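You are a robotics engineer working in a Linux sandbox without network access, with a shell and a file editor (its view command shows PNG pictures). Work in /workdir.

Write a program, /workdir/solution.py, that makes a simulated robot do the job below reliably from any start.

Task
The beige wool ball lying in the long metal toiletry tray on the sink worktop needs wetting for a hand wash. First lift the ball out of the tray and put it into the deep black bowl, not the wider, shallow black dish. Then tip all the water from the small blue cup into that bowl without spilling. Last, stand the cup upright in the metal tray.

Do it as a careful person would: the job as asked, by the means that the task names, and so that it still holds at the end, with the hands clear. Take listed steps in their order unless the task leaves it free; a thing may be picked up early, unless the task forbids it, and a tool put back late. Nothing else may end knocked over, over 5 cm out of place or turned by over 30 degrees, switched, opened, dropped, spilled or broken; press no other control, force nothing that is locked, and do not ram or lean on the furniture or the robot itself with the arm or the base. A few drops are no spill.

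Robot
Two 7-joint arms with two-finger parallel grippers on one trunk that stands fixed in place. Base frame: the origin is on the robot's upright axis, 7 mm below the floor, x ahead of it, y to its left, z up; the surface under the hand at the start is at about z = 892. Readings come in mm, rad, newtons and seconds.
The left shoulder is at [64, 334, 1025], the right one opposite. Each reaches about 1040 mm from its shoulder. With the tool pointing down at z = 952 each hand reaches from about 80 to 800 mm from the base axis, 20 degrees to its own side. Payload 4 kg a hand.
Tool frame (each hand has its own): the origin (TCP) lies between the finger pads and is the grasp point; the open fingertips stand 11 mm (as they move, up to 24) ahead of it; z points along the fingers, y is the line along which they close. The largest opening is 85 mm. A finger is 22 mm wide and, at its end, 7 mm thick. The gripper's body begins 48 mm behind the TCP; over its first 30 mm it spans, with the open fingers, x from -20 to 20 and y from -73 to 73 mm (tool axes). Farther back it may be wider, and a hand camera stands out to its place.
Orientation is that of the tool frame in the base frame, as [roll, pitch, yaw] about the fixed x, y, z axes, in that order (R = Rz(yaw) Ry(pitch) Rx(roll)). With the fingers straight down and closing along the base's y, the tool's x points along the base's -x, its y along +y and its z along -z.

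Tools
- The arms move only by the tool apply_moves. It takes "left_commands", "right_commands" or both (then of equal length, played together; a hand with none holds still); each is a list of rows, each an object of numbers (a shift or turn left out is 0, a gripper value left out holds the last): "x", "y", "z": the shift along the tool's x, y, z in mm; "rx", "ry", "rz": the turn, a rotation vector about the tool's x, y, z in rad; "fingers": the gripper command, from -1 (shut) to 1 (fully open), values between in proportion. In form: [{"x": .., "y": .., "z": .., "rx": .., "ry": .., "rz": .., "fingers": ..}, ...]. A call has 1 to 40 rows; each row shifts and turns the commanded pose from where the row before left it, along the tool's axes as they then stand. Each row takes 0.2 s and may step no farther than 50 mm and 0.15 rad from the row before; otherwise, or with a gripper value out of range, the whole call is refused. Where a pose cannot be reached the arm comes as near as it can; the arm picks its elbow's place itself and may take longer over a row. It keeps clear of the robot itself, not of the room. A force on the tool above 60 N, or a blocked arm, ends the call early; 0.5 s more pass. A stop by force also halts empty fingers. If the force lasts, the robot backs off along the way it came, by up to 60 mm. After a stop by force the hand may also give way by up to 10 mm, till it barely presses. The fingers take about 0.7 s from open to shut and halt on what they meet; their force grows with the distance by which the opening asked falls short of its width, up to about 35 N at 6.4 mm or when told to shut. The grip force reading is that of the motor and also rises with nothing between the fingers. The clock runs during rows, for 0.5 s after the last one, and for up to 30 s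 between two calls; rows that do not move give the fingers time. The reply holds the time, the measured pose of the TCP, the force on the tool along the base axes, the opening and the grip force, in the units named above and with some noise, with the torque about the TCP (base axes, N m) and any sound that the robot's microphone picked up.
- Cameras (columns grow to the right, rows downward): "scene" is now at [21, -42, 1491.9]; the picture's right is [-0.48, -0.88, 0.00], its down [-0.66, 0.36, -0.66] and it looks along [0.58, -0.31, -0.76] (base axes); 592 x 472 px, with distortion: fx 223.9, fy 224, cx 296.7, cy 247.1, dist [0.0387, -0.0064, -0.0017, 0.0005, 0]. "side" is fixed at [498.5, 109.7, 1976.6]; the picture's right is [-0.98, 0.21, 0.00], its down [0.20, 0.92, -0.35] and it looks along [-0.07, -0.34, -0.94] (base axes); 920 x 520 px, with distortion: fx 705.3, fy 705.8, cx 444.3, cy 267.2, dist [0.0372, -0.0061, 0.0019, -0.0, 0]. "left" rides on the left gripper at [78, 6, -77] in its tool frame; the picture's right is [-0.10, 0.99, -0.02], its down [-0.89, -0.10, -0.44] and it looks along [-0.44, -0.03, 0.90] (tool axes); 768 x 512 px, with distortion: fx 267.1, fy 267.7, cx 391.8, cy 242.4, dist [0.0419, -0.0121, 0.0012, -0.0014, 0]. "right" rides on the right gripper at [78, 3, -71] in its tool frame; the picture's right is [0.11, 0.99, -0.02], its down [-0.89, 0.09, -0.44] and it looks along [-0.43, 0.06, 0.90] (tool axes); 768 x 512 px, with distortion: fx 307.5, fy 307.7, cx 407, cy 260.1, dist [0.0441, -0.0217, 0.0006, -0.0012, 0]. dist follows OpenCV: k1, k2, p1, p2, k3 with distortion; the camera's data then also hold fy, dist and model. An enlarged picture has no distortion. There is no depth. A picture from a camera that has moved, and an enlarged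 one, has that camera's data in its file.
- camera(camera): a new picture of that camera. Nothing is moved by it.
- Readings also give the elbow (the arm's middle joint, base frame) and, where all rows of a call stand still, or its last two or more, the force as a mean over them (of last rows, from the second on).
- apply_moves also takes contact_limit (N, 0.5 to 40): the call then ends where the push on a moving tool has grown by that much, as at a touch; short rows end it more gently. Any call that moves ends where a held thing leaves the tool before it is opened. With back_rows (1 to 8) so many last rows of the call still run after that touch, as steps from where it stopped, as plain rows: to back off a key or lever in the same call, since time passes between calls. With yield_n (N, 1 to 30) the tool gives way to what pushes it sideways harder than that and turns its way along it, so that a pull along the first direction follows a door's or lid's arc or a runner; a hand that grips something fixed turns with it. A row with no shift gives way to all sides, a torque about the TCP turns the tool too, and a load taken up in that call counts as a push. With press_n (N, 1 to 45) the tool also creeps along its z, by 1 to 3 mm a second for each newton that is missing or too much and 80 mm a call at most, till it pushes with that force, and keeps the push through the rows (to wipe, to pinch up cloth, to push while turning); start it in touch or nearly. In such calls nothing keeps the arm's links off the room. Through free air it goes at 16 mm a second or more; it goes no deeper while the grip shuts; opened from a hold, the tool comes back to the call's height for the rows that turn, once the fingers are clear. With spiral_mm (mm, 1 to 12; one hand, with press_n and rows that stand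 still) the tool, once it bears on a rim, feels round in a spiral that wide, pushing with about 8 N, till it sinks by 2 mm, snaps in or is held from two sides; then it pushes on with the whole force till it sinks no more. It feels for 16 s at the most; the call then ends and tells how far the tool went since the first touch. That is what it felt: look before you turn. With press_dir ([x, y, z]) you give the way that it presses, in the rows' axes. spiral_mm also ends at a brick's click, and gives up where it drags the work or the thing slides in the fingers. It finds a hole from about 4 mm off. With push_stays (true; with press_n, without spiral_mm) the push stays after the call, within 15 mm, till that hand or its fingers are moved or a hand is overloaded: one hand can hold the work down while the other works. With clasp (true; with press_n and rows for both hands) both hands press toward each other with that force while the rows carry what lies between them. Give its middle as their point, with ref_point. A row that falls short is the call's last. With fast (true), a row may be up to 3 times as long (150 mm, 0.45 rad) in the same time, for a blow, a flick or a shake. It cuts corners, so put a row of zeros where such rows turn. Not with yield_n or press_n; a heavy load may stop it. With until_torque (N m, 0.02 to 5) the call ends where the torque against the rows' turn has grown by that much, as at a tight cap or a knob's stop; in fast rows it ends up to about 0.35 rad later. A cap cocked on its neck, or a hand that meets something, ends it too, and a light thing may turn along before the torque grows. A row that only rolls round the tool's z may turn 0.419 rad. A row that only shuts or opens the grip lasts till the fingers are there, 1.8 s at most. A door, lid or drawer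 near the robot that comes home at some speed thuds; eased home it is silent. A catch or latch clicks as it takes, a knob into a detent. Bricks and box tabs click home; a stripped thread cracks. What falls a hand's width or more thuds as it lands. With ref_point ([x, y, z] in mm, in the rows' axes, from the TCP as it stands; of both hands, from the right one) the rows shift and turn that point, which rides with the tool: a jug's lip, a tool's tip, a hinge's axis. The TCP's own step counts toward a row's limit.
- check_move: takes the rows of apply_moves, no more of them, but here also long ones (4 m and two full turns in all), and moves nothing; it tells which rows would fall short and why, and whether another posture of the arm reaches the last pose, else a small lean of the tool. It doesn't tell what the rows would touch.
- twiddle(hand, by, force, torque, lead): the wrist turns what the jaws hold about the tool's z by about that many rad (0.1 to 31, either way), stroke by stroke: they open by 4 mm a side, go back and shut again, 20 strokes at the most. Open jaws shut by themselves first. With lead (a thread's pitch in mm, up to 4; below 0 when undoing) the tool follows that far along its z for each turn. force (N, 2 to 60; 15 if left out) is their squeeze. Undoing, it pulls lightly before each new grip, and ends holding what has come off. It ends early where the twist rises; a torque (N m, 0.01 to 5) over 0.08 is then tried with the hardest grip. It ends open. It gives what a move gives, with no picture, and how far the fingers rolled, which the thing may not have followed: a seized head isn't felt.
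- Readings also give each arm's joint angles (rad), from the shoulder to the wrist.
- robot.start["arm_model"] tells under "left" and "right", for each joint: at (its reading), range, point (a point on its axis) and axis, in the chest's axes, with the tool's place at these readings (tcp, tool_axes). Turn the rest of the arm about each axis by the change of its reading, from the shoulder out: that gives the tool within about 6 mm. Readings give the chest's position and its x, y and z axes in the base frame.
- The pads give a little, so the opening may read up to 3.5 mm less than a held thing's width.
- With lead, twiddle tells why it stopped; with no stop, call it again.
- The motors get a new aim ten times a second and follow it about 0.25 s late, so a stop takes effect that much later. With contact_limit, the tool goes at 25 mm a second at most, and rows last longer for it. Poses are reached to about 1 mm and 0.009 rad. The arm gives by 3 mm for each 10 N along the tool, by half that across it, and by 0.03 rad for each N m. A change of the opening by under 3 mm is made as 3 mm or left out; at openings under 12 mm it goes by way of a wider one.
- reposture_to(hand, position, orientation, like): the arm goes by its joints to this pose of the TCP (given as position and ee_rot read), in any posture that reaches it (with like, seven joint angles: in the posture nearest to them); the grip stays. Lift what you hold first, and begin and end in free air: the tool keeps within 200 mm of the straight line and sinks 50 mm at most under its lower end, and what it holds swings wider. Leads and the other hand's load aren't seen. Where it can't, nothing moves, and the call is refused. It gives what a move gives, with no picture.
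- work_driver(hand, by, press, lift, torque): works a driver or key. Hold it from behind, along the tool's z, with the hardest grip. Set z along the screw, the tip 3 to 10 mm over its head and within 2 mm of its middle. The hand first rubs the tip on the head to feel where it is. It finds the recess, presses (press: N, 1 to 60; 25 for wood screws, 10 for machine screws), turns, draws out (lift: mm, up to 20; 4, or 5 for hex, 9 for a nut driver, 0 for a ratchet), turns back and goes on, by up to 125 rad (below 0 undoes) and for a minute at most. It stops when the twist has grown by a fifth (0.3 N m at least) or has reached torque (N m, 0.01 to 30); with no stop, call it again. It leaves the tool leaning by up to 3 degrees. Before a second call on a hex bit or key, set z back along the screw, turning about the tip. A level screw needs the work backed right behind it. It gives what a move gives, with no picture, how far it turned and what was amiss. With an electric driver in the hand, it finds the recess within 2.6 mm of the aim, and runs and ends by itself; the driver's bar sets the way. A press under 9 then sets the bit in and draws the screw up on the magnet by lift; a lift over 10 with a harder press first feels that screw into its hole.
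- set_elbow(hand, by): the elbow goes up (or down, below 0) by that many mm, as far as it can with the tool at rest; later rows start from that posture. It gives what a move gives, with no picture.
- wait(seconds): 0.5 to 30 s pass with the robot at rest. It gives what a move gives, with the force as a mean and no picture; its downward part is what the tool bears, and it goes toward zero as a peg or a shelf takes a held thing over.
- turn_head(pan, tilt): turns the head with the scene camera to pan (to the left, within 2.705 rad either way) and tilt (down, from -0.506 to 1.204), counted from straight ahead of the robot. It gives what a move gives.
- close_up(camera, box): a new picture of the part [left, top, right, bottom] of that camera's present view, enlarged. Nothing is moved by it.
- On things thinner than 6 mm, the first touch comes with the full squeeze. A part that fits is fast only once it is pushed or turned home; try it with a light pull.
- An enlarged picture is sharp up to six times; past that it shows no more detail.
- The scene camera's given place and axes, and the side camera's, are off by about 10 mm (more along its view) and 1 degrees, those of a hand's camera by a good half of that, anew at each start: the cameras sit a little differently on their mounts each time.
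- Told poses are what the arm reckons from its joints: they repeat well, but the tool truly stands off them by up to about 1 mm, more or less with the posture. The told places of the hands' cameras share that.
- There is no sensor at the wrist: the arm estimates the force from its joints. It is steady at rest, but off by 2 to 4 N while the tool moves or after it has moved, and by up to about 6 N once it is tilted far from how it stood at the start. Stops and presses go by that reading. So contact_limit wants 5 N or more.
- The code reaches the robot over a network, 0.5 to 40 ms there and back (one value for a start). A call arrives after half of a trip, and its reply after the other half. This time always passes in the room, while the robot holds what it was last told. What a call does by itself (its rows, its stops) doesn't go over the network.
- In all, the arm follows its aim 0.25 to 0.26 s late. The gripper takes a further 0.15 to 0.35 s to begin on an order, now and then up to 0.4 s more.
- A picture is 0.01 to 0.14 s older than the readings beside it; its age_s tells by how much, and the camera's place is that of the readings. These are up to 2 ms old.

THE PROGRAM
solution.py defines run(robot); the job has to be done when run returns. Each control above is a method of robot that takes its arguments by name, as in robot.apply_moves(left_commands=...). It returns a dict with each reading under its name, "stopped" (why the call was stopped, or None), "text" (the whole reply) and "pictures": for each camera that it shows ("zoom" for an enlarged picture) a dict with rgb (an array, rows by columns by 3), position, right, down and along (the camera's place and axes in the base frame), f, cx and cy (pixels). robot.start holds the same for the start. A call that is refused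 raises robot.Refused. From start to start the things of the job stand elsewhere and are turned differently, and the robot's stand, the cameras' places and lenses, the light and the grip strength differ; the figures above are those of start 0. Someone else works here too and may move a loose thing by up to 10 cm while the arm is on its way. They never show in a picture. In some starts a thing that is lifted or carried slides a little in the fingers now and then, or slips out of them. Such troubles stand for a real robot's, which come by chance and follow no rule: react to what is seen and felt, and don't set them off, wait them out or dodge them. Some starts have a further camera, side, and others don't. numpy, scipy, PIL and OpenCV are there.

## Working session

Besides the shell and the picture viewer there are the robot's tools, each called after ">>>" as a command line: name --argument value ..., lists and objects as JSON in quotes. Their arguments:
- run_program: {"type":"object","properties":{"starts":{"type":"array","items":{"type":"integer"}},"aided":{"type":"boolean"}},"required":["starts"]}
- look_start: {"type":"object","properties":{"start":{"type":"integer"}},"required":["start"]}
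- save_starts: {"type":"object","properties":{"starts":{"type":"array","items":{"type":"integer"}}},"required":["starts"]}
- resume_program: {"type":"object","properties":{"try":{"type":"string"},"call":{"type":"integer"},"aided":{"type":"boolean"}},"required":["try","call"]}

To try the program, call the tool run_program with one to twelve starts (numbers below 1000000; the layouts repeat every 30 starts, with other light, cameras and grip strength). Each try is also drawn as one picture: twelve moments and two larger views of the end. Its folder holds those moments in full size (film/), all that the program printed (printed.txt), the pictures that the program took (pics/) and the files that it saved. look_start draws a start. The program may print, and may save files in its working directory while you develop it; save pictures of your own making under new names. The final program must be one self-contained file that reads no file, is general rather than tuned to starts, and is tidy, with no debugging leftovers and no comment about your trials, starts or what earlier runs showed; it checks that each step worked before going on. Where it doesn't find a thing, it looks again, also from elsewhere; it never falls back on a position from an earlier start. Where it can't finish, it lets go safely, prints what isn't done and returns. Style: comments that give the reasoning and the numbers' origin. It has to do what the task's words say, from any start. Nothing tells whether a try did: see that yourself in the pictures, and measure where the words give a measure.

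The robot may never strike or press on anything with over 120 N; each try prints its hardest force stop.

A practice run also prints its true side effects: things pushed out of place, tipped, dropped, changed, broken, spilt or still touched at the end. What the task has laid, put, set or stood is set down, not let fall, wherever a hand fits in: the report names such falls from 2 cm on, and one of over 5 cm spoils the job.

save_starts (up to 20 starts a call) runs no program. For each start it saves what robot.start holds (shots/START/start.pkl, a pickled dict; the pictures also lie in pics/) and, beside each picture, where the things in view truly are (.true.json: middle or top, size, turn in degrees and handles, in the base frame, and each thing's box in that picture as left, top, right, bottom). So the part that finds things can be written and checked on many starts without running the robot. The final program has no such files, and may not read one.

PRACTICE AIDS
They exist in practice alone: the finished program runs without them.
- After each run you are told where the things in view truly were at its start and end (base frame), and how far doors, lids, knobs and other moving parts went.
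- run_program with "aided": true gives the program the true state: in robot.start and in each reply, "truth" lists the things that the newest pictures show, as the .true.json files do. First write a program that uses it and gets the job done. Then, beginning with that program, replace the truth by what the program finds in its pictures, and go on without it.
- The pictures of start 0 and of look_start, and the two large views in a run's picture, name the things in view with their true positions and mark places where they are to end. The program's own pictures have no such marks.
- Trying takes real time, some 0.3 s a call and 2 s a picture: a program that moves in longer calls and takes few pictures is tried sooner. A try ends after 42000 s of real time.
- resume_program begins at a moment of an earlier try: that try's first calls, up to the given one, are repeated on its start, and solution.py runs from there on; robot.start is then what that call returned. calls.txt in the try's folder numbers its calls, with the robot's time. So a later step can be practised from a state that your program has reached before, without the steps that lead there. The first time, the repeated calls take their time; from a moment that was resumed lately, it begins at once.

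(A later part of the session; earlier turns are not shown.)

View /workdir/dev/z.png

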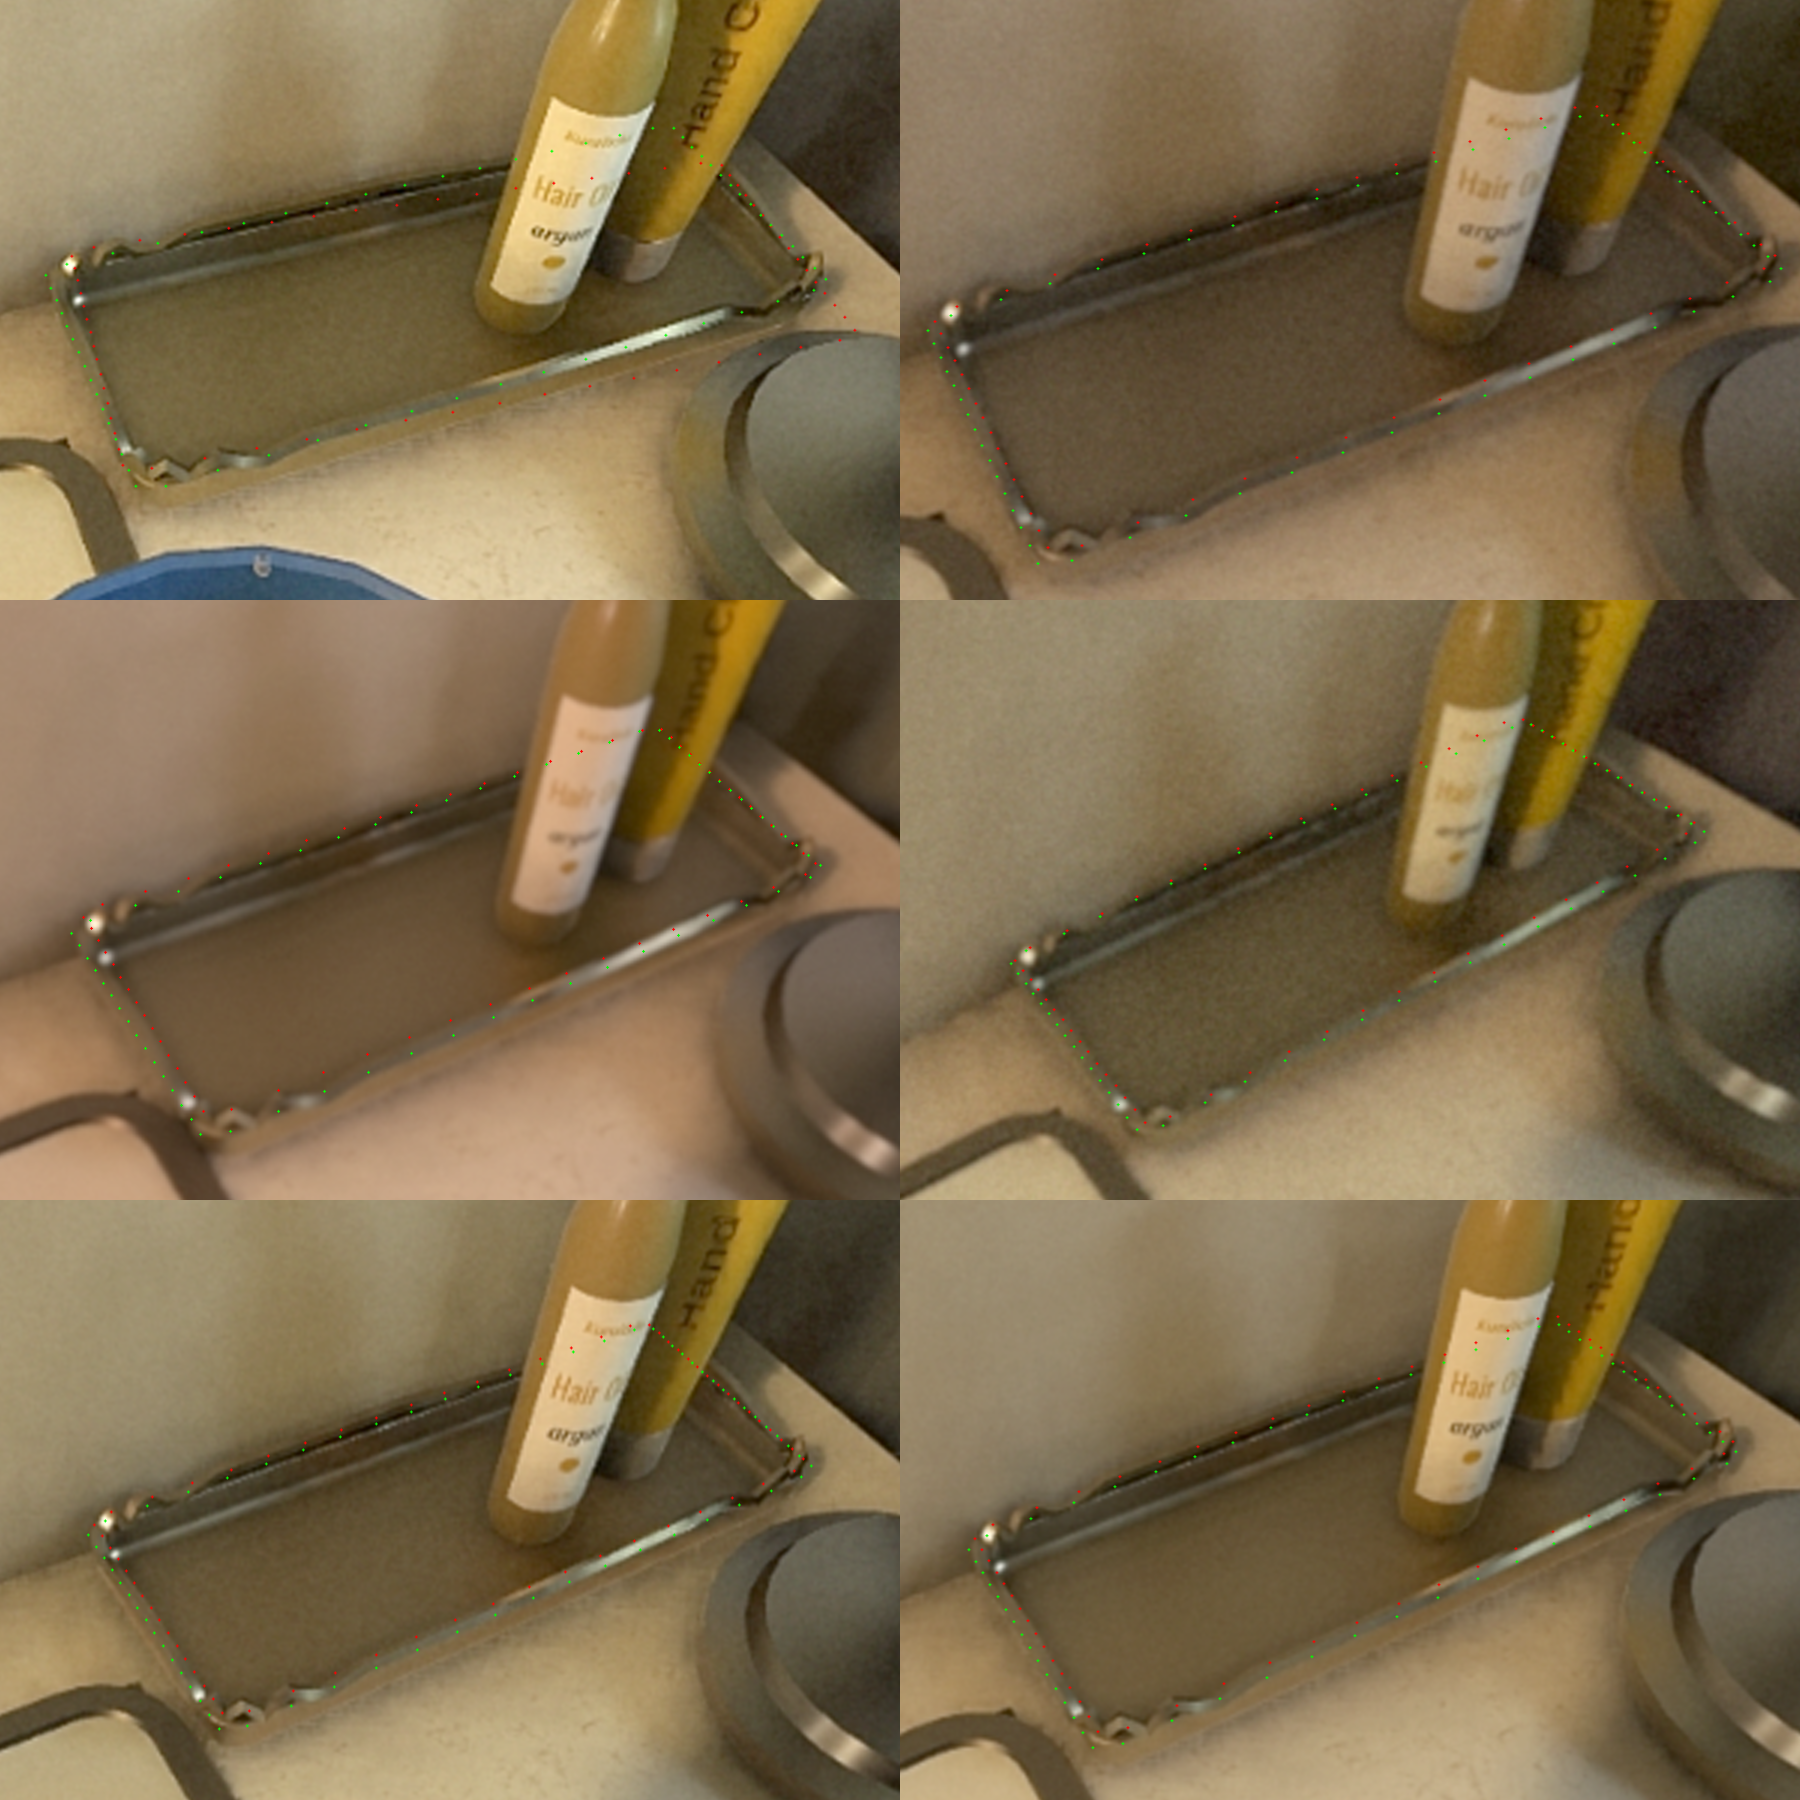

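```bash
cd /workdir/dev && wc -l src/*.py && cat src/b_sight.py src/c_things.py
```

```text
  269 src/a_motion.py
  118 src/aided1.py
  159 src/aided2.py
  153 src/aided3.py
  116 src/b_sight.py
  188 src/c_things.py
  118 src/d_scene.py
  382 src/e_job.py
  251 src/old_motion.py
   45 src/pourtest.py
    3 src/survey_only.py
   35 src/z_dev.py
 1837 total


# ---------------------------------------------------------------- seeing

class View:
    """A picture of the hand's camera, as maps in which each thing stands out from its ground.

    The maps are made of logarithms, so their steps don't depend on exposure or colour cast.
    `blind` lists spheres in the tool frame that block the view: the fingers and their load.
    """

    def __init__(self, picture, tool, mount, blind=()):
        self.tool, self.mount = tool, mount
        self.told = Pose(np.array(picture["position"]),
                         np.column_stack([picture[axis] for axis in ("right", "down", "along")]))
        self.focal = np.array([picture["f"], picture.get("fy", picture["f"])])
        self.middle = np.array([picture["cx"], picture["cy"]])
        self.lens = np.array(picture.get("dist", np.zeros(5)))
        # Adding 12 grey levels keeps the grain of black things small.
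        logs = np.log(cv2.GaussianBlur(picture["rgb"].astype(np.float32), (0, 0), 1.0) + 12)
        self.whole = logs.mean(2)
        for *centre, radius in blind:
            edge = self.project(horizon(tool.p + tool.R @ centre, radius, self.eye.p, 24))
            cv2.fillConvexPoly(logs, np.int32(edge[np.isfinite(edge[:, 0])]), (np.nan,) * 3)
        light, warm = logs.mean(2), logs[..., 0] - logs[..., 2]
        # Most of what is bright is the cream of worktop and sink. The ball is up to 0.3 warmer
        # than that, the yellow toiletries far more, so warmth beyond 0.3 counts against beige.
        warm -= np.median(warm[light > np.nanmedian(light)])
        beige = light + np.minimum(warm, 0.9 - 2 * warm)
        self.maps = {"dark": -light, "blue": -warm, "beige": beige}

    @property
    def eye(self):
        """Where the camera truly is: the told place, shifted and turned by its mount's error."""
        return Pose(self.told.p + self.told.R @ self.mount[:3], self.told.R @ turn(self.mount[3:]))

    def project(self, points):
        """Pixels of points, by OpenCV's lens model; NaN for those beside or behind the camera."""
        eye = self.eye
        x, y, z = np.moveaxis((points - eye.p) @ eye.R, -1, 0)
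        z = np.where(z > 0.45 * np.hypot(x, y), z, np.nan)
        x, y = x / z, y / z
        k1, k2, p1, p2, k3 = self.lens
        r = x * x + y * y
        stretch = 1 + r * (k1 + r * (k2 + r * k3)) + 2 * (p1 * y + p2 * x)
        return np.stack([x * stretch + p2 * r, y * stretch + p1 * r], -1) * self.focal + self.middle


def circle(count):
    return level(np.arange(count) * 360 / count)


def horizon(centre, radius, eye, count):
    """The outline of spheres as seen from the eye, anticlockwise."""
    radius = np.asarray(radius)[..., None]
    toward, share = unit(eye - centre), np.minimum(radius / norm(eye - centre)[..., None], 1)
    across = unit(np.cross(toward, (1, 0, 0))) * radius * np.sqrt(1 - share ** 2)
    axes = np.stack([across, np.cross(toward, across)], -2)
    return (centre + radius * share * toward)[..., None, :] + circle(count)[:, :2] @ axes


def read(image, pixels):
    """The map's values at these pixels; NaN where it shows nothing."""
    places = np.nan_to_num([pixels[..., 1], pixels[..., 0]], nan=-9)
    return map_coordinates(image, places, order=1, cval=np.nan)


def outward(pixels):
    """The normals of an outline that runs anticlockwise in the picture."""
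    return unit(np.gradient(pixels, axis=-2))[..., ::-1] * (-1, 1)


def fall(image, pixels, reach, shift=0):
    """By how much the map falls outward across outlines (moved out by `shift`) within a reach."""
    normals = outward(pixels)
    return (read(image, pixels + (shift - reach) * normals)
            - read(image, pixels + (shift + reach) * normals))


def fit(outlines, start, slack, reaches=(8, 5, 3, 2)):
    """Changes numbers till the outlines that they give lie on edges of the pictures.

    outlines(numbers) lists (map, pixels, full contrast); slack is how far each number may be
    off. Each round seeks the steepest fall of the map across the outline, within a reach in
    pixels; faint edges and those that disagree with the rest count little.
    """
    def traced(change):
        return np.vstack([pixels for _, pixels, _ in outlines(start + slack * change)])

    change, units = np.zeros(len(start)), np.eye(len(start))
    for reach in reaches:
        ticks = np.linspace(-reach, reach, 21)
        gaps, trust, normals = [], [], []
        for image, pixels, full in outlines(start + slack * change):
            normals.append(outward(pixels))
            falls = fall(image, pixels, 1.5, ticks[:, None, None])
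            gaps.append(ticks[falls.argmax(0)])
            trust.append(np.clip(2 * np.nan_to_num(falls.max(0)) / full, 0, 1) ** 2)
        gaps, trust, normals = map(np.concatenate, (gaps, trust, normals))
        nudged = np.array([traced(change + 0.01 * one) for one in units])
        slopes = np.nan_to_num(((nudged - traced(change)) * normals).sum(2) / 0.01)
        step = np.zeros(len(start))
        for spread in np.linspace(1, 0.25, 8) * reach:
            weighed = slopes * trust / (1 + ((gaps - step @ slopes) / spread) ** 2)
            step = np.linalg.solve(weighed @ slopes.T + units, weighed @ gaps - change)
        change += step
    return start + slack * change


def grid(*axes):
    """All combinations of the axes' values, one in each row."""
    return np.stack(np.meshgrid(*axes, indexing="ij"), -1).reshape(-1, len(axes))


def around(middle, reach):
    return middle + np.arange(-reach, reach + 1, STEP)


# ---------------------------------------------------------------- the things

class Thing:
    """A thing of the job, known by its outline, with the views that show it where it now is.

    Its numbers are x, y and z of its foot and its size; its other measures are given as shares of
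    that size. A kind of thing names the MAP on which it is higher than its ground, the step that
    counts as FULL contrast there, and the score above which it is CLEAR: about midway between
    those of the thing itself and of look-alikes.
    """

    RAISED = 0.0  # of its foot above the worktop

    def __init__(self, numbers, views):
        self.numbers, self.views = numbers, list(views)

    @property
    def foot(self):
        return self.numbers[:3].copy()

    @property
    def size(self):
        return self.numbers[3]

    @property
    def height(self):
        return self.HEIGHT * self.size

    @property
    def centre(self):
        return self.foot + self.height / 2 * UP

    @property
    def score(self):
        return self.scores(self.numbers[None], self.views)[0]

    def checked(self, bonus=0.0):
        if self.score + bonus < self.CLEAR:
            raise Trouble(f"the {self.NAME} is not to be seen")
        return self

    @classmethod
    def trace(cls, numbers, view, count=64):
        return view.maps[cls.MAP], view.project(cls.outline(numbers, view.eye.p, count)), cls.FULL

    @classmethod
    def edges(cls, candidates, view, blur):
        """The contrast at each point of the candidates' outlines, if they may be `blur` mm off."""
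        image, pixels, _ = cls.trace(candidates, view, 24 if blur else 64)
        reach = 2 + blur * view.focal[0] / norm(candidates[:, :3] - view.eye.p)
        return fall(image, pixels, reach[:, None, None])

    @classmethod
    def scores(cls, candidates, views, blur=0):
        """The share of each candidate's outline that shows; a few hidden parts don't count."""
        edges = np.hstack([cls.edges(candidates, view, blur) for view in views])
        count = np.maximum(np.isfinite(edges).sum(1), 0.7 * edges.shape[1] / np.sqrt(len(views)))
        return np.nansum(np.clip(edges / cls.FULL, 0, 1), 1) / count

    @classmethod
    def fitted(cls, views, start, slack, **options):
        return cls(fit(lambda numbers: [cls.trace(numbers, view) for view in views],
                       start, slack[:len(start)], **options), views)

    @classmethod
    def find(cls, views, candidates, slack):
        """Fits the five most promising candidates to the views, and gives the best."""
        scores = np.concatenate([cls.scores(candidates[first:first + 5000], views, STEP / 2)
                                 for first in range(0, len(candidates), 5000)])
        fits = []
        for _ in range(5):
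            start = candidates[scores.argmax()]
            scores[norm(candidates[:, :2] - start[:2]) < 1.5 * STEP] = -1
            fits.append(cls.fitted(views, start, slack))
        cls.last = np.array([f.score for f in fits]), np.array([f.numbers for f in fits])  #DEV
        return max(fits, key=lambda thing: thing.score)


class Cup(Thing):
    """Its size is the rim's radius; about 68 mm across at the rim, 64 at the base and 30 high."""

    NAME, MAP, FULL, CLEAR = "cup", "blue", 0.5, 0.6
    HEIGHT, BASE = 0.89, 0.94

    @classmethod
    def outline(cls, numbers, eye, count):
        foot, size, out = numbers[..., None, :3], numbers[..., None, 3:], circle(count)
        rim, base = foot + size * (out + cls.HEIGHT * UP), foot + size * cls.BASE * out
        facing = ((eye - rim) * (cls.HEIGHT * out - (1 - cls.BASE) * UP)).sum(-1) > 0
        return np.where(facing[..., None], base, rim)  # the wall shows where it faces the eye

    def bareness(self, view):
        """Water looks grey, the bare floor deep blue and darker: this is then some 0.7 higher."""
        def ring(name, share):
            points = self.foot + share * (self.size * circle(48) + self.height * UP)
            return np.nanmedian(read(view.maps[name], view.project(points)))

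        return ring("blue", 0.45) + ring("dark", 0.45) - ring("dark", 0.94)


class Bowl(Thing):
    """Its size is the rim's radius; about 180 mm across and 83 high, unlike the shallow dish.

    The outline is the rim alone, since the glossy outside mirrors the bright worktop.
    """

    NAME, MAP, FULL, CLEAR = "bowl", "dark", 0.6, 0.35
    HEIGHT = 0.92
    # The inside from the middle to the rim's outer edge: radius and height.
    PROFILE = np.array(
        [(0, 0.05), (0.5, 0.05), (0.72, 0.2), (0.87, 0.5), (0.97, HEIGHT), (1.03, HEIGHT)])

    @classmethod
    def outline(cls, numbers, eye, count):
        return numbers[..., None, :3] + numbers[..., None, 3:] * (circle(count) + cls.HEIGHT * UP)

    @property
    def mouth(self):
        return self.foot + self.height * UP

    def distance(self, points):
        offsets = points - self.foot
        section = np.stack([norm(offsets[..., :2]), offsets[..., 2]], -1)
        return off_line(section, self.size * self.PROFILE)

    def holds(self, thing):
        return norm((thing.foot - self.foot)[:2]) < 0.7 * self.size


class Ball(Thing):
    """Its size is its radius; it is about as wide as the cup, and a little flat where it lies."""

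    NAME, MAP, FULL, CLEAR = "ball", "beige", 0.2, 0.5
    HEIGHT, RAISED = 1.94, FLOOR

    @classmethod
    def outline(cls, numbers, eye, count):
        centre = numbers[..., :3] + cls.HEIGHT / 2 * numbers[..., 3:] * UP
        return horizon(centre, numbers[..., 3], eye, count)

    @classmethod
    def edges(cls, candidates, view, blur):
        """On the bare worktop its edge is faint, but it is sharp, and the wool inside is even."""
        if blur:
            return super().edges(candidates, view, blur)
        image, pixels, _ = cls.trace(candidates, view)
        return 3 * (fall(image, pixels, 2) - np.abs(fall(image, pixels, 2, -4)))


class Tray(Thing):
    """Its size is its length; about 279 by 108 mm and 17 high.

    It lies along the wall. Toiletries stand in its right half; a fifth number is the heading
    toward the left, free end.
    """

    NAME, MAP, FULL, CLEAR = "tray", "dark", 0.5, 0.35
    WIDTH, HEIGHT = 0.387, 0.062

    @classmethod
    def outline(cls, numbers, eye, count):
        corners = np.array([(1, 1), (-1, 1), (-1, -1), (1, -1), (1, 1)]) * (0.5, cls.WIDTH / 2)
        shares = (np.arange(count)[:, None] + 0.5) * 4 / count
        along, across = (np.interp(shares, range(5), values) for values in corners.T)
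        foot, size, heading = numbers[..., None, :3], numbers[..., None, 3:4], numbers[..., 4:]
        rim = along * level(heading) + across * level(heading + 90) + cls.HEIGHT * UP
        return foot + size * rim

    @classmethod
    def edges(cls, candidates, view, blur):
        """Its polished rim is both dark and bright, so the contrast is always taken well apart.

        The wall, the sink and the toiletries frame oblongs too, but these lack the free end.
        """
        edges = super().edges(candidates, view, STEP / 2)
        free_end = np.nan_to_num(np.split(edges, 4, axis=1)[-1])
        return np.minimum(edges, np.median(free_end, 1, keepdims=True))

    @property
    def axes(self):
        """Toward the free end and away from the wall, as columns."""
        return level(self.numbers[4] + np.array([0, 90])).T

    def holds(self, cup):
        room = self.size / 2 * np.array([1, self.WIDTH]) - cup.BASE * cup.size
        return all(np.abs((cup.foot - self.foot) @ self.axes) < room)
```

```bash
cd /workdir/dev && cat src/d_scene.py src/a_motion.py
```

```text
def fingertips():
    """The outlines of the open pads in the tool frame, where the camera sees past them.

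    From the gripper's data: 22 mm wide, 11 ahead of the TCP; the upper corner is chamfered.
    """
    corners = np.array([(-11, 0, -20), (-11, 0, 11), (8.3, 0, 11), (8.3, 6, 11)]) + (0, OPEN / 2, 0)
    line = np.vstack([np.linspace(a, b, count, endpoint=False)
                      for a, b, count in zip(corners, corners[1:], (24, 16, 12))])
    return np.array([line * (1, -1, 1), line[::-1]])


class Scene:
    """What the right hand's camera has shown of the worktop and the things on it."""

    def __init__(self):
        self.mount = np.zeros(6)  # the camera's shift and turn on its bracket; all views share it
        self.fingers = self.top = self.cup = self.bowl = self.ball = self.tray = self.cord = None
        self.earlier = []  # things as seen before they were moved: they still tell of the worktop

    def take_in(self, views):
        """Finds everything in views past the open hand from several sides."""
        self.find_fingers(views)
        # Only the cup is blue, so it is sought in all of the right arm's reach and at all heights
        # of a worktop. It tells the others' level and, roughly, their sizes.
        places = np.arange(150, 1050, STEP), np.arange(-550, 100, STEP)
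        cups = grid(*places, np.arange(810, 1050, 15), 35)
        self.cup = Cup.find(views, cups, (STEP, STEP, 20, 3)).checked()
        self.top, size = self.cup.numbers[2:]
        bowls = grid(*places, self.top, size * np.array([2.5, 2.66, 2.8]))
        self.bowl = Bowl.find(views, bowls, (STEP, STEP, 3, 6)).checked()
        balls = grid(*places, self.top + FLOOR, size)
        self.ball = Ball.find(views, balls, (STEP, STEP, 5, 2)).checked()
        self.adjust()
        # The ball lies in the tray's free half, and the last view is the one that faces it.
        (x, y, _), length = self.ball.foot, 8.24 * self.cup.size
        trays = grid(around(x, 50), around(y - length / 4, 60), self.top, length, range(65, 116, 5))
        self.tray = Tray.find(views[-1:], trays, (STEP, STEP, 0, 5, 3)).checked()
        self.cord = self.find_cord(views)

    def find_fingers(self, views):
        """The fingers show how far the camera is off its told place: by up to some 20 mm."""
        view = views[0]
        dark = -np.max([view.whole for view in views], 0)  # only they are dark in every view
        tips = view.tool.p + fingertips() @ view.tool.R.T
        self.mount[:] = 0
        shifts = grid(np.arange(-12, 13, 1.5), np.arange(-12, 13, 1.5), np.arange(-27, 28, 3))
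        pixels = view.project(tips - (shifts @ view.told.R.T)[:, None, None])
        contrast = np.minimum(np.nan_to_num(fall(dark, pixels, 3)), 0.8).mean(2)
        best = contrast.sum(1).argmax()
        dev("fingers", contrast[best], shifts[best])  #DEV
        if contrast[best].min() < 0.35:  # half of what a finger has against the worktop
            raise Trouble("the fingers don't stand out in the pictures")
        self.mount[:3] = shifts[best]
        self.fingers = lambda: [(dark, pixels, 0.5) for pixels in view.project(tips)]

    def find_cord(self, views):
        """Points of the hair dryer's cord, which rises from the worktop's front right corner.

        It is the sagging line that is thin and dark in all views, sought coarsely and then ever
        more finely round the best ones. Its numbers are its x and y at 200 mm above the worktop,
        their change over the next 200 mm, and its bend.
        """
        def points(lines, heights):
            powers = (heights[:, None] / 200 - 1) ** np.arange(3)
            return powers @ lines.reshape(-1, 3, 2) @ np.eye(2, 3) + (self.top + heights[:, None]) * UP

        thin = [np.minimum(cv2.morphologyEx(view.whole, cv2.MORPH_BLACKHAT, np.ones((13, 13))), 0.5)
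                * np.isfinite(view.maps["dark"]) for view in views]
        lines = grid(range(300, 640, 12), range(-520, -200, 12), range(140, 200, 12),
                     range(-80, 10, 12), -18, 0)
        for blur, step in ((7, 4), (3, 2), (3, 2), (1, 1), (1, 0)):  # in pixels and in mm
            along = points(lines, np.linspace(30, 400, 24))
            scores = sum(np.nansum(read(maximum_filter(image, blur), view.project(along)), 1)
                         for image, view in zip(thin, views))
            best = lines[np.argsort(-scores)[:50]]
            lines = (best[:, None] + step * grid(*[(-1, 0, 1)] * 5, 0)).reshape(-1, 6)
        dev("cord", best[0], scores.max())  #DEV
        return points(best, np.linspace(0, 500, 6))[0]

    def adjust(self):
        """Fits the camera's mount, the worktop's height and the round things to all views."""
        things = self.earlier + [self.cup, self.bowl, self.ball]

        def outlines(numbers):
            self.mount[:], self.top = numbers[:6], numbers[6]
            traces = self.fingers()
            for thing, (x, y, size) in zip(things, numbers[7:].reshape(-1, 3)):
                thing.numbers = np.array([x, y, self.top + thing.RAISED, size])
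                traces += [thing.trace(thing.numbers, view) for view in thing.views]
            return traces

        start = np.hstack([self.mount, self.top] + [thing.numbers[[0, 1, 3]] for thing in things])
        slack = [4, 4, 4, 0.008, 0.008, 0.008, 10] + [5, 5, 2] * len(things)
        outlines(fit(outlines, start, slack, (5, 3, 2, 2)))

    def displace(self, thing, foot):
        """Notes that a thing is no longer where its views show it."""
        if thing.views and thing is not self.tray:
            self.earlier.append(type(thing)(thing.numbers, thing.views))
        thing.numbers, thing.views = np.r_[foot, thing.numbers[3:]], []

    def track(self, thing, views, reach=120):
        """Finds a standing thing anew; the usual reach covers a move of 10 cm.

        Its last place has a bonus, so that a look-alike can't win where it is partly hidden.
        """
        (x, y, _, *shape), z = thing.numbers, self.top + thing.RAISED
        slack, bonus = (STEP, STEP, 0, 0, 3), 0.15
        stayed = thing.fitted(views, np.array([x, y, z, *shape]), slack)
        moved = thing.find(views, grid(around(x, reach), around(y, reach), z, *shape), slack)
        dev(f"  track {thing.NAME} stayed {stayed.score:.2f}", (stayed.numbers - thing.numbers).round(1), f"moved {moved.score:.2f}", (moved.numbers - thing.numbers).round(1), "false %.2f" % max([0] + list(thing.last[0][norm(thing.last[1][:, :2] - stayed.numbers[:2]) > 15])))  #DEV
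        found = moved.checked() if moved.score > stayed.score + bonus else stayed.checked(bonus)
        if norm(found.foot - thing.foot) > 6:  # more than two sightings of it differ
            self.displace(thing, found.foot)
        thing.views += views
        thing.numbers = thing.fitted(thing.views, found.numbers, slack).numbers
"""Wets the wool ball: ball into the deep bowl, the cup's water after it, the cup into the tray.

The right hand does the job and its camera does all the seeing. Things are found by fitting their
outlines to pictures from several sides, and are looked for again just before the hand gets to
them. Lengths are in mm in the base frame; headings and tilts are in degrees.
"""
import itertools
from collections import namedtuple
from contextlib import suppress

import cv2
import numpy as np
from scipy.ndimage import map_coordinates, maximum_filter
from scipy.spatial.transform import Rotation

UP = np.array([0.0, 0.0, 1.0])
OPEN = 85.0  # the largest opening of the fingers
FLOOR = 3.5  # the floors of tray and bowl lie so far above the worktop
STEP = 10.0  # between the places at which a thing is sought
NEAR_REACHES = (32, 16, 8, 4, 3)  # pixels in which the held cup's edge is sought; 3 are 1 mm
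LOOSE = 10.0  # so much wider than a thing the fingers open to let it go
CUP_TILT = 55  # flat enough to pour by rolling the wrist, steep enough to keep it off the worktop
CUP_SQUEEZE = 9.0  # the fingers reach their full force at 6.4 mm
GENTLE = 15  # mm a row (75 mm/s) with a full cup, so that the water doesn't slop

Pose = namedtuple("Pose", "p R")  # place of the TCP; the tool's axes as columns


class Trouble(Exception):
    """A step did not work; the message says what was seen or felt."""


# ---------------------------------------------------------------- geometry

def norm(v):
    return np.linalg.norm(v, axis=-1)


def unit(v):
    v = np.asarray(v, float)
    return v / np.maximum(norm(v), 1e-9)[..., None]


def turn(rotation_vector):
    return Rotation.from_rotvec(rotation_vector).as_matrix()


def turn_of(matrix):
    return Rotation.from_matrix(matrix).as_rotvec()


def level(heading):
    """The level unit vector so many degrees to the left of straight ahead."""
    angle = np.radians(heading)
    return np.stack([np.cos(angle), np.sin(angle), np.zeros_like(angle)], -1)


def heading_of(v):
    return np.degrees(np.arctan2(v[1], v[0]))


def at_height(p, z):
    return np.array([p[0], p[1], z])


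def aim(heading, tilt):
    """Tool axes with the fingers swung from straight down by `tilt` degrees toward `heading`.

    They close along a level line, and the hand's camera is on the upper side.
    """
    s, c = np.sin(np.radians(tilt)), np.cos(np.radians(tilt))
    x, z = c * level(heading) + s * UP, s * level(heading) - c * UP
    return np.column_stack([x, np.cross(z, x), z])


def shifted(pose, back=0.0, up=0.0):
    """The pose drawn back along its fingers and raised."""
    return Pose(pose.p - back * pose.R[:, 2] + up * UP, pose.R)


def between(a, b, share):
    return Pose(a.p + share * (b.p - a.p), a.R @ turn(share * turn_of(a.R.T @ b.R)))


def span(a, b):
    """The size of a move in mm; a turn counts with a row's limits, 50 mm to 0.15 rad."""
    return max(norm(b.p - a.p), norm(turn_of(a.R.T @ b.R)) * 50 / 0.15)


def off_line(points, corners):
    """Distance of points from the line that runs straight from corner to corner."""
    distances = []
    for start, way in zip(corners, np.diff(corners, axis=0)):
        share = np.clip((points - start) @ way / (way @ way), 0, 1)
        distances.append(norm(points - start - share[..., None] * way))
    return np.min(distances, 0)


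# ---------------------------------------------------------------- the arm

# The open hand as spheres (x, y, z, radius) in the tool frame, from the gripper's data and from
# its outline as the other hand's camera shows it. On both sides: the fingertip's corners, pad,
# knuckle, links, palm, the block under the base and the housing on the wrist. On the axis: base
# and wrist. Last, the hand's camera.
HAND = np.array(
    [(x, side * y, z, r) for side in (-1, 1) for x, y, z, r in (
        (-6, 46, 9, 7), (6, 46, 9, 7), (0, 46, -12, 12), (0, 59, -40, 14), (0, 59, -62, 13),
        (0, 57, -85, 13), (0, 30, -62, 20), (-45, 8, -96, 14), (-45, 8, -112, 14),
        (60, 28, -157, 21))]
    + [(0, 0, z, 40) for z in range(-125, -320, -38)] + [(82, 0, -96, 26)], float)


def hand_spheres(opening):
    """The hand's spheres with the fingers (all that is ahead of the palm) at this opening."""
    spheres = HAND.copy()
    spheres[:, 1] -= np.sign(HAND[:, 1]) * (HAND[:, 2] > -48) * (OPEN - opening) / 2
    return spheres


class Arm:
    """One arm: its kinematics, a chooser of safe paths, and checked moves."""

    def __init__(self, robot, hand, reply):
        self.robot, self.hand, self.reply = robot, hand, reply
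        model = robot.start["arm_model"][hand]
        chest, axes = np.array(robot.start["chest position"]), np.array(robot.start["chest axes"])
        self.q0 = np.array(model["at"])
        self.low, self.high = np.array(model["range"]).T
        self.points = chest + np.array(model["point"]) @ axes
        self.axes = unit(np.array(model["axis"]) @ axes)
        self.tool = Pose(chest + np.array(model["tcp"]) @ axes,
                         (np.array(model["tool_axes"]) @ axes).T)

    def reading(self, name):
        return np.array(self.reply[f"{self.hand}_{name}"], float)

    @property
    def pose(self):
        return Pose(self.reading("position"),
                    Rotation.from_euler("xyz", self.reading("ee_rot")).as_matrix())

    @property
    def grips(self):
        return self.reading("finger_force") > 1  # empty fingers read 0.1 N, the soft ball 4

    def forward(self, q):
        """Tool poses, joint places and joint axes for rows of joint angles."""
        R, shift = np.tile(np.eye(3), (len(q), 1, 1)), np.zeros((len(q), 3))
        places, axes = [], []
        for point, axis, angle in zip(self.points, self.axes, (q - self.q0).T):
            places.append(R @ point + shift)
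            axes.append(R @ axis)
            R = R @ turn(angle[:, None] * axis)
            shift = places[-1] - R @ point
        tool = Pose(R @ self.tool.p + shift, R @ self.tool.R)
        return tool, np.stack(places, 1), np.stack(axes, 1)

    def inverse(self, q, goal, rounds):
        """Joint angles for the goal with the least change from q, which is how the arm moves."""
        lever = 300.0  # mm from wrist to TCP: makes shifts and turns comparable
        for _ in range(rounds):
            tool, places, axes = self.forward(q)
            miss = np.hstack([(goal.p - tool.p) / lever, turn_of(goal.R @ tool.R.swapaxes(1, 2))])
            J = np.concatenate([np.cross(axes, tool.p[:, None] - places) / lever, axes], 2)
            step = J @ np.linalg.solve(J.swapaxes(1, 2) @ J + 1e-4 * np.eye(6), miss[..., None])
            step = step[..., 0] / np.maximum(1, np.abs(step).max(1) / 0.3)
            q = np.clip(q + step, self.low, self.high)
        return q

    def rate(self, paths, obstacles, opening):
        """Cost of each path (equally many poses, from where the hand is); inf if it won't do.

        The arm is led along them in thought. Nearness to an obstacle or to a joint's end costs,
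        and so does travel of the joints, which shoots up where the wrist is nearly straight.
        An obstacle is a pair: its distance from given points, and the room wanted round it.
        """
        q = np.tile(self.reading("joint angles"), (len(paths), 1))
        paths = [[self.pose] + list(path) for path in paths]
        room = np.full((len(obstacles), len(q)), np.inf)
        play, miss, travel = np.full(len(q), np.inf), np.zeros(len(q)), np.zeros(len(q))
        along = np.linspace(0, 1, 7)[:, None]
        hand = hand_spheres(opening)
        radii = np.r_[hand[:, 3], [50] * 2 * len(along)]  # the links are under 100 mm thick
        for k in range(1, len(paths[0])):
            a, b = (Pose(*map(np.array, zip(*(path[i] for path in paths)))) for i in (k - 1, k))
            swing = turn_of(a.R.swapaxes(1, 2) @ b.R)
            steps = int(max(span(path[k - 1], path[k]) for path in paths) / 25) + 1
            for share in np.arange(1, steps + 1) / steps:
                goal = Pose(a.p + share * (b.p - a.p), a.R @ turn(share * swing))
                before, q = q, self.inverse(q, goal, 2)
                tool, places, _ = self.forward(q)
                spheres = np.hstack(
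                    [tool.p[:, None] + hand[:, :3] @ tool.R.swapaxes(1, 2)]
                    + [places[:, [j]] * (1 - along) + places[:, [j + 2]] * along for j in (1, 3)])
                for i, (distance, _) in enumerate(obstacles):
                    room[i] = np.minimum(room[i], (distance(spheres) - radii).min(1))
                play = np.minimum(play, np.minimum(q - self.low, self.high - q).min(1))
                miss = np.maximum(miss, norm(tool.p - goal.p))
                travel += norm(q - before)
        wanted = np.array([[wanted] for _, wanted in obstacles])
        cost = (16 * (np.maximum(0, 1 - room / wanted) ** 2).sum(0)
                + 8 * np.maximum(0, 1 - play / 0.25) ** 2 + 0.2 * travel)
        self.debug = room, play, miss, travel  #DEV
        return np.where((miss < 3) & (room.min(0) > 0), cost, np.inf)

    def choose(self, options, obstacles, opening=OPEN):
        """The best path of options (extra cost, path)."""
        extra, paths = zip(*options)
        cost = self.rate(paths, obstacles, opening) + extra
        if not np.isfinite(cost.min()):
            raise Trouble("there is no clear way for the arm")
        i = int(np.argmin(cost)); z = paths[i][min(4, len(paths[i]) - 1)].R[:, 2]  #DEV
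        dev(f"  plan: #{i} of {np.isfinite(cost).sum()}/{len(cost)} cost {cost[i]:.1f} head {heading_of(z):.0f} tilt {np.degrees(np.arccos(-z[2])):.0f} room", self.debug[0][:, i].round(), "play %.2f miss %.1f travel %.1f" % tuple(d[i] for d in self.debug[1:]))  #DEV
        return paths[int(np.argmin(cost))]

    def rows(self, rows, **options):
        self.reply = self.robot.apply_moves(**{f"{self.hand}_commands": rows}, **options)
        return self.reply["stopped"]

    def follow(self, path, pace=40.0, touch=None):
        """Moves through the poses at up to `pace` mm a row, easing in and out.

        With `touch` (N) the move may end at a contact, and tells whether it did.
        """
        path = [self.pose] + list(path)
        marks = np.cumsum([0] + [span(a, b) + 1e-6 for a, b in zip(path, path[1:])])
        # The speed grows over the first three rows and fades over the last three.
        count = int(marks[-1] / pace) + 4
        speeds = np.minimum(np.minimum(np.arange(count), np.arange(count)[::-1]) + 0.5, 3)
        stations = np.interp(np.cumsum(speeds) / speeds.sum() * marks[-1], marks, range(len(path)))
        rows, last = [], path[0]
        for station in stations:
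            k = min(int(station), len(path) - 2)
            pose = between(path[k], path[k + 1], station - k)
            step = np.r_[last.R.T @ (pose.p - last.p), turn_of(last.R.T @ pose.R)]
            rows.append(dict(zip(("x", "y", "z", "rx", "ry", "rz"), step.tolist())))
            last = pose
        options = {"contact_limit": touch} if touch else {}
        for first in range(0, len(rows), 40):  # a call takes 40 rows at most
            stopped = self.rows(rows[first:first + 40], **options)
            if stopped and touch:
                return True
            if stopped:
                raise Trouble(f"a move was stopped: {stopped}")
        if span(self.pose, path[-1]) > 15:
            raise Trouble("the arm fell short of its aim")
        return False

    def fingers(self, opening):
        """Drives the fingers to an opening in mm; the still row lets them settle."""
        # Nearly open is made fully open, since a later change by under 3 mm might be left out.
        command = 1.0 if opening > OPEN - 4 else float(2 * opening / OPEN - 1)
        self.rows([{"fingers": command}] * 2)

    def raise_elbow(self):
        """Moves of the hand let the elbow drift sideways; this puts it back on top."""
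        self.reply = self.robot.set_elbow(hand=self.hand, by=300)

    def reposture(self, pose):
        """Goes to the pose by the joints, into the posture with elbow up and wrist bent down."""
        swing = np.radians(heading_of(pose.p - 300 * pose.R[:, 2] - self.points[1]))
        seed = np.array([[swing * np.sign(self.axes[0, 2]), 0.3, 0, 1.5, 0, 1.2, 0]])
        self.reply = self.robot.reposture_to(
            hand=self.hand, position=pose.p.tolist(),
            orientation=Rotation.from_matrix(pose.R).as_euler("xyz").tolist(),
            like=self.inverse(seed, pose, 40)[0].tolist())
        if self.reply["stopped"]:
            raise Trouble(f"a move was stopped: {self.reply['stopped']}")
```

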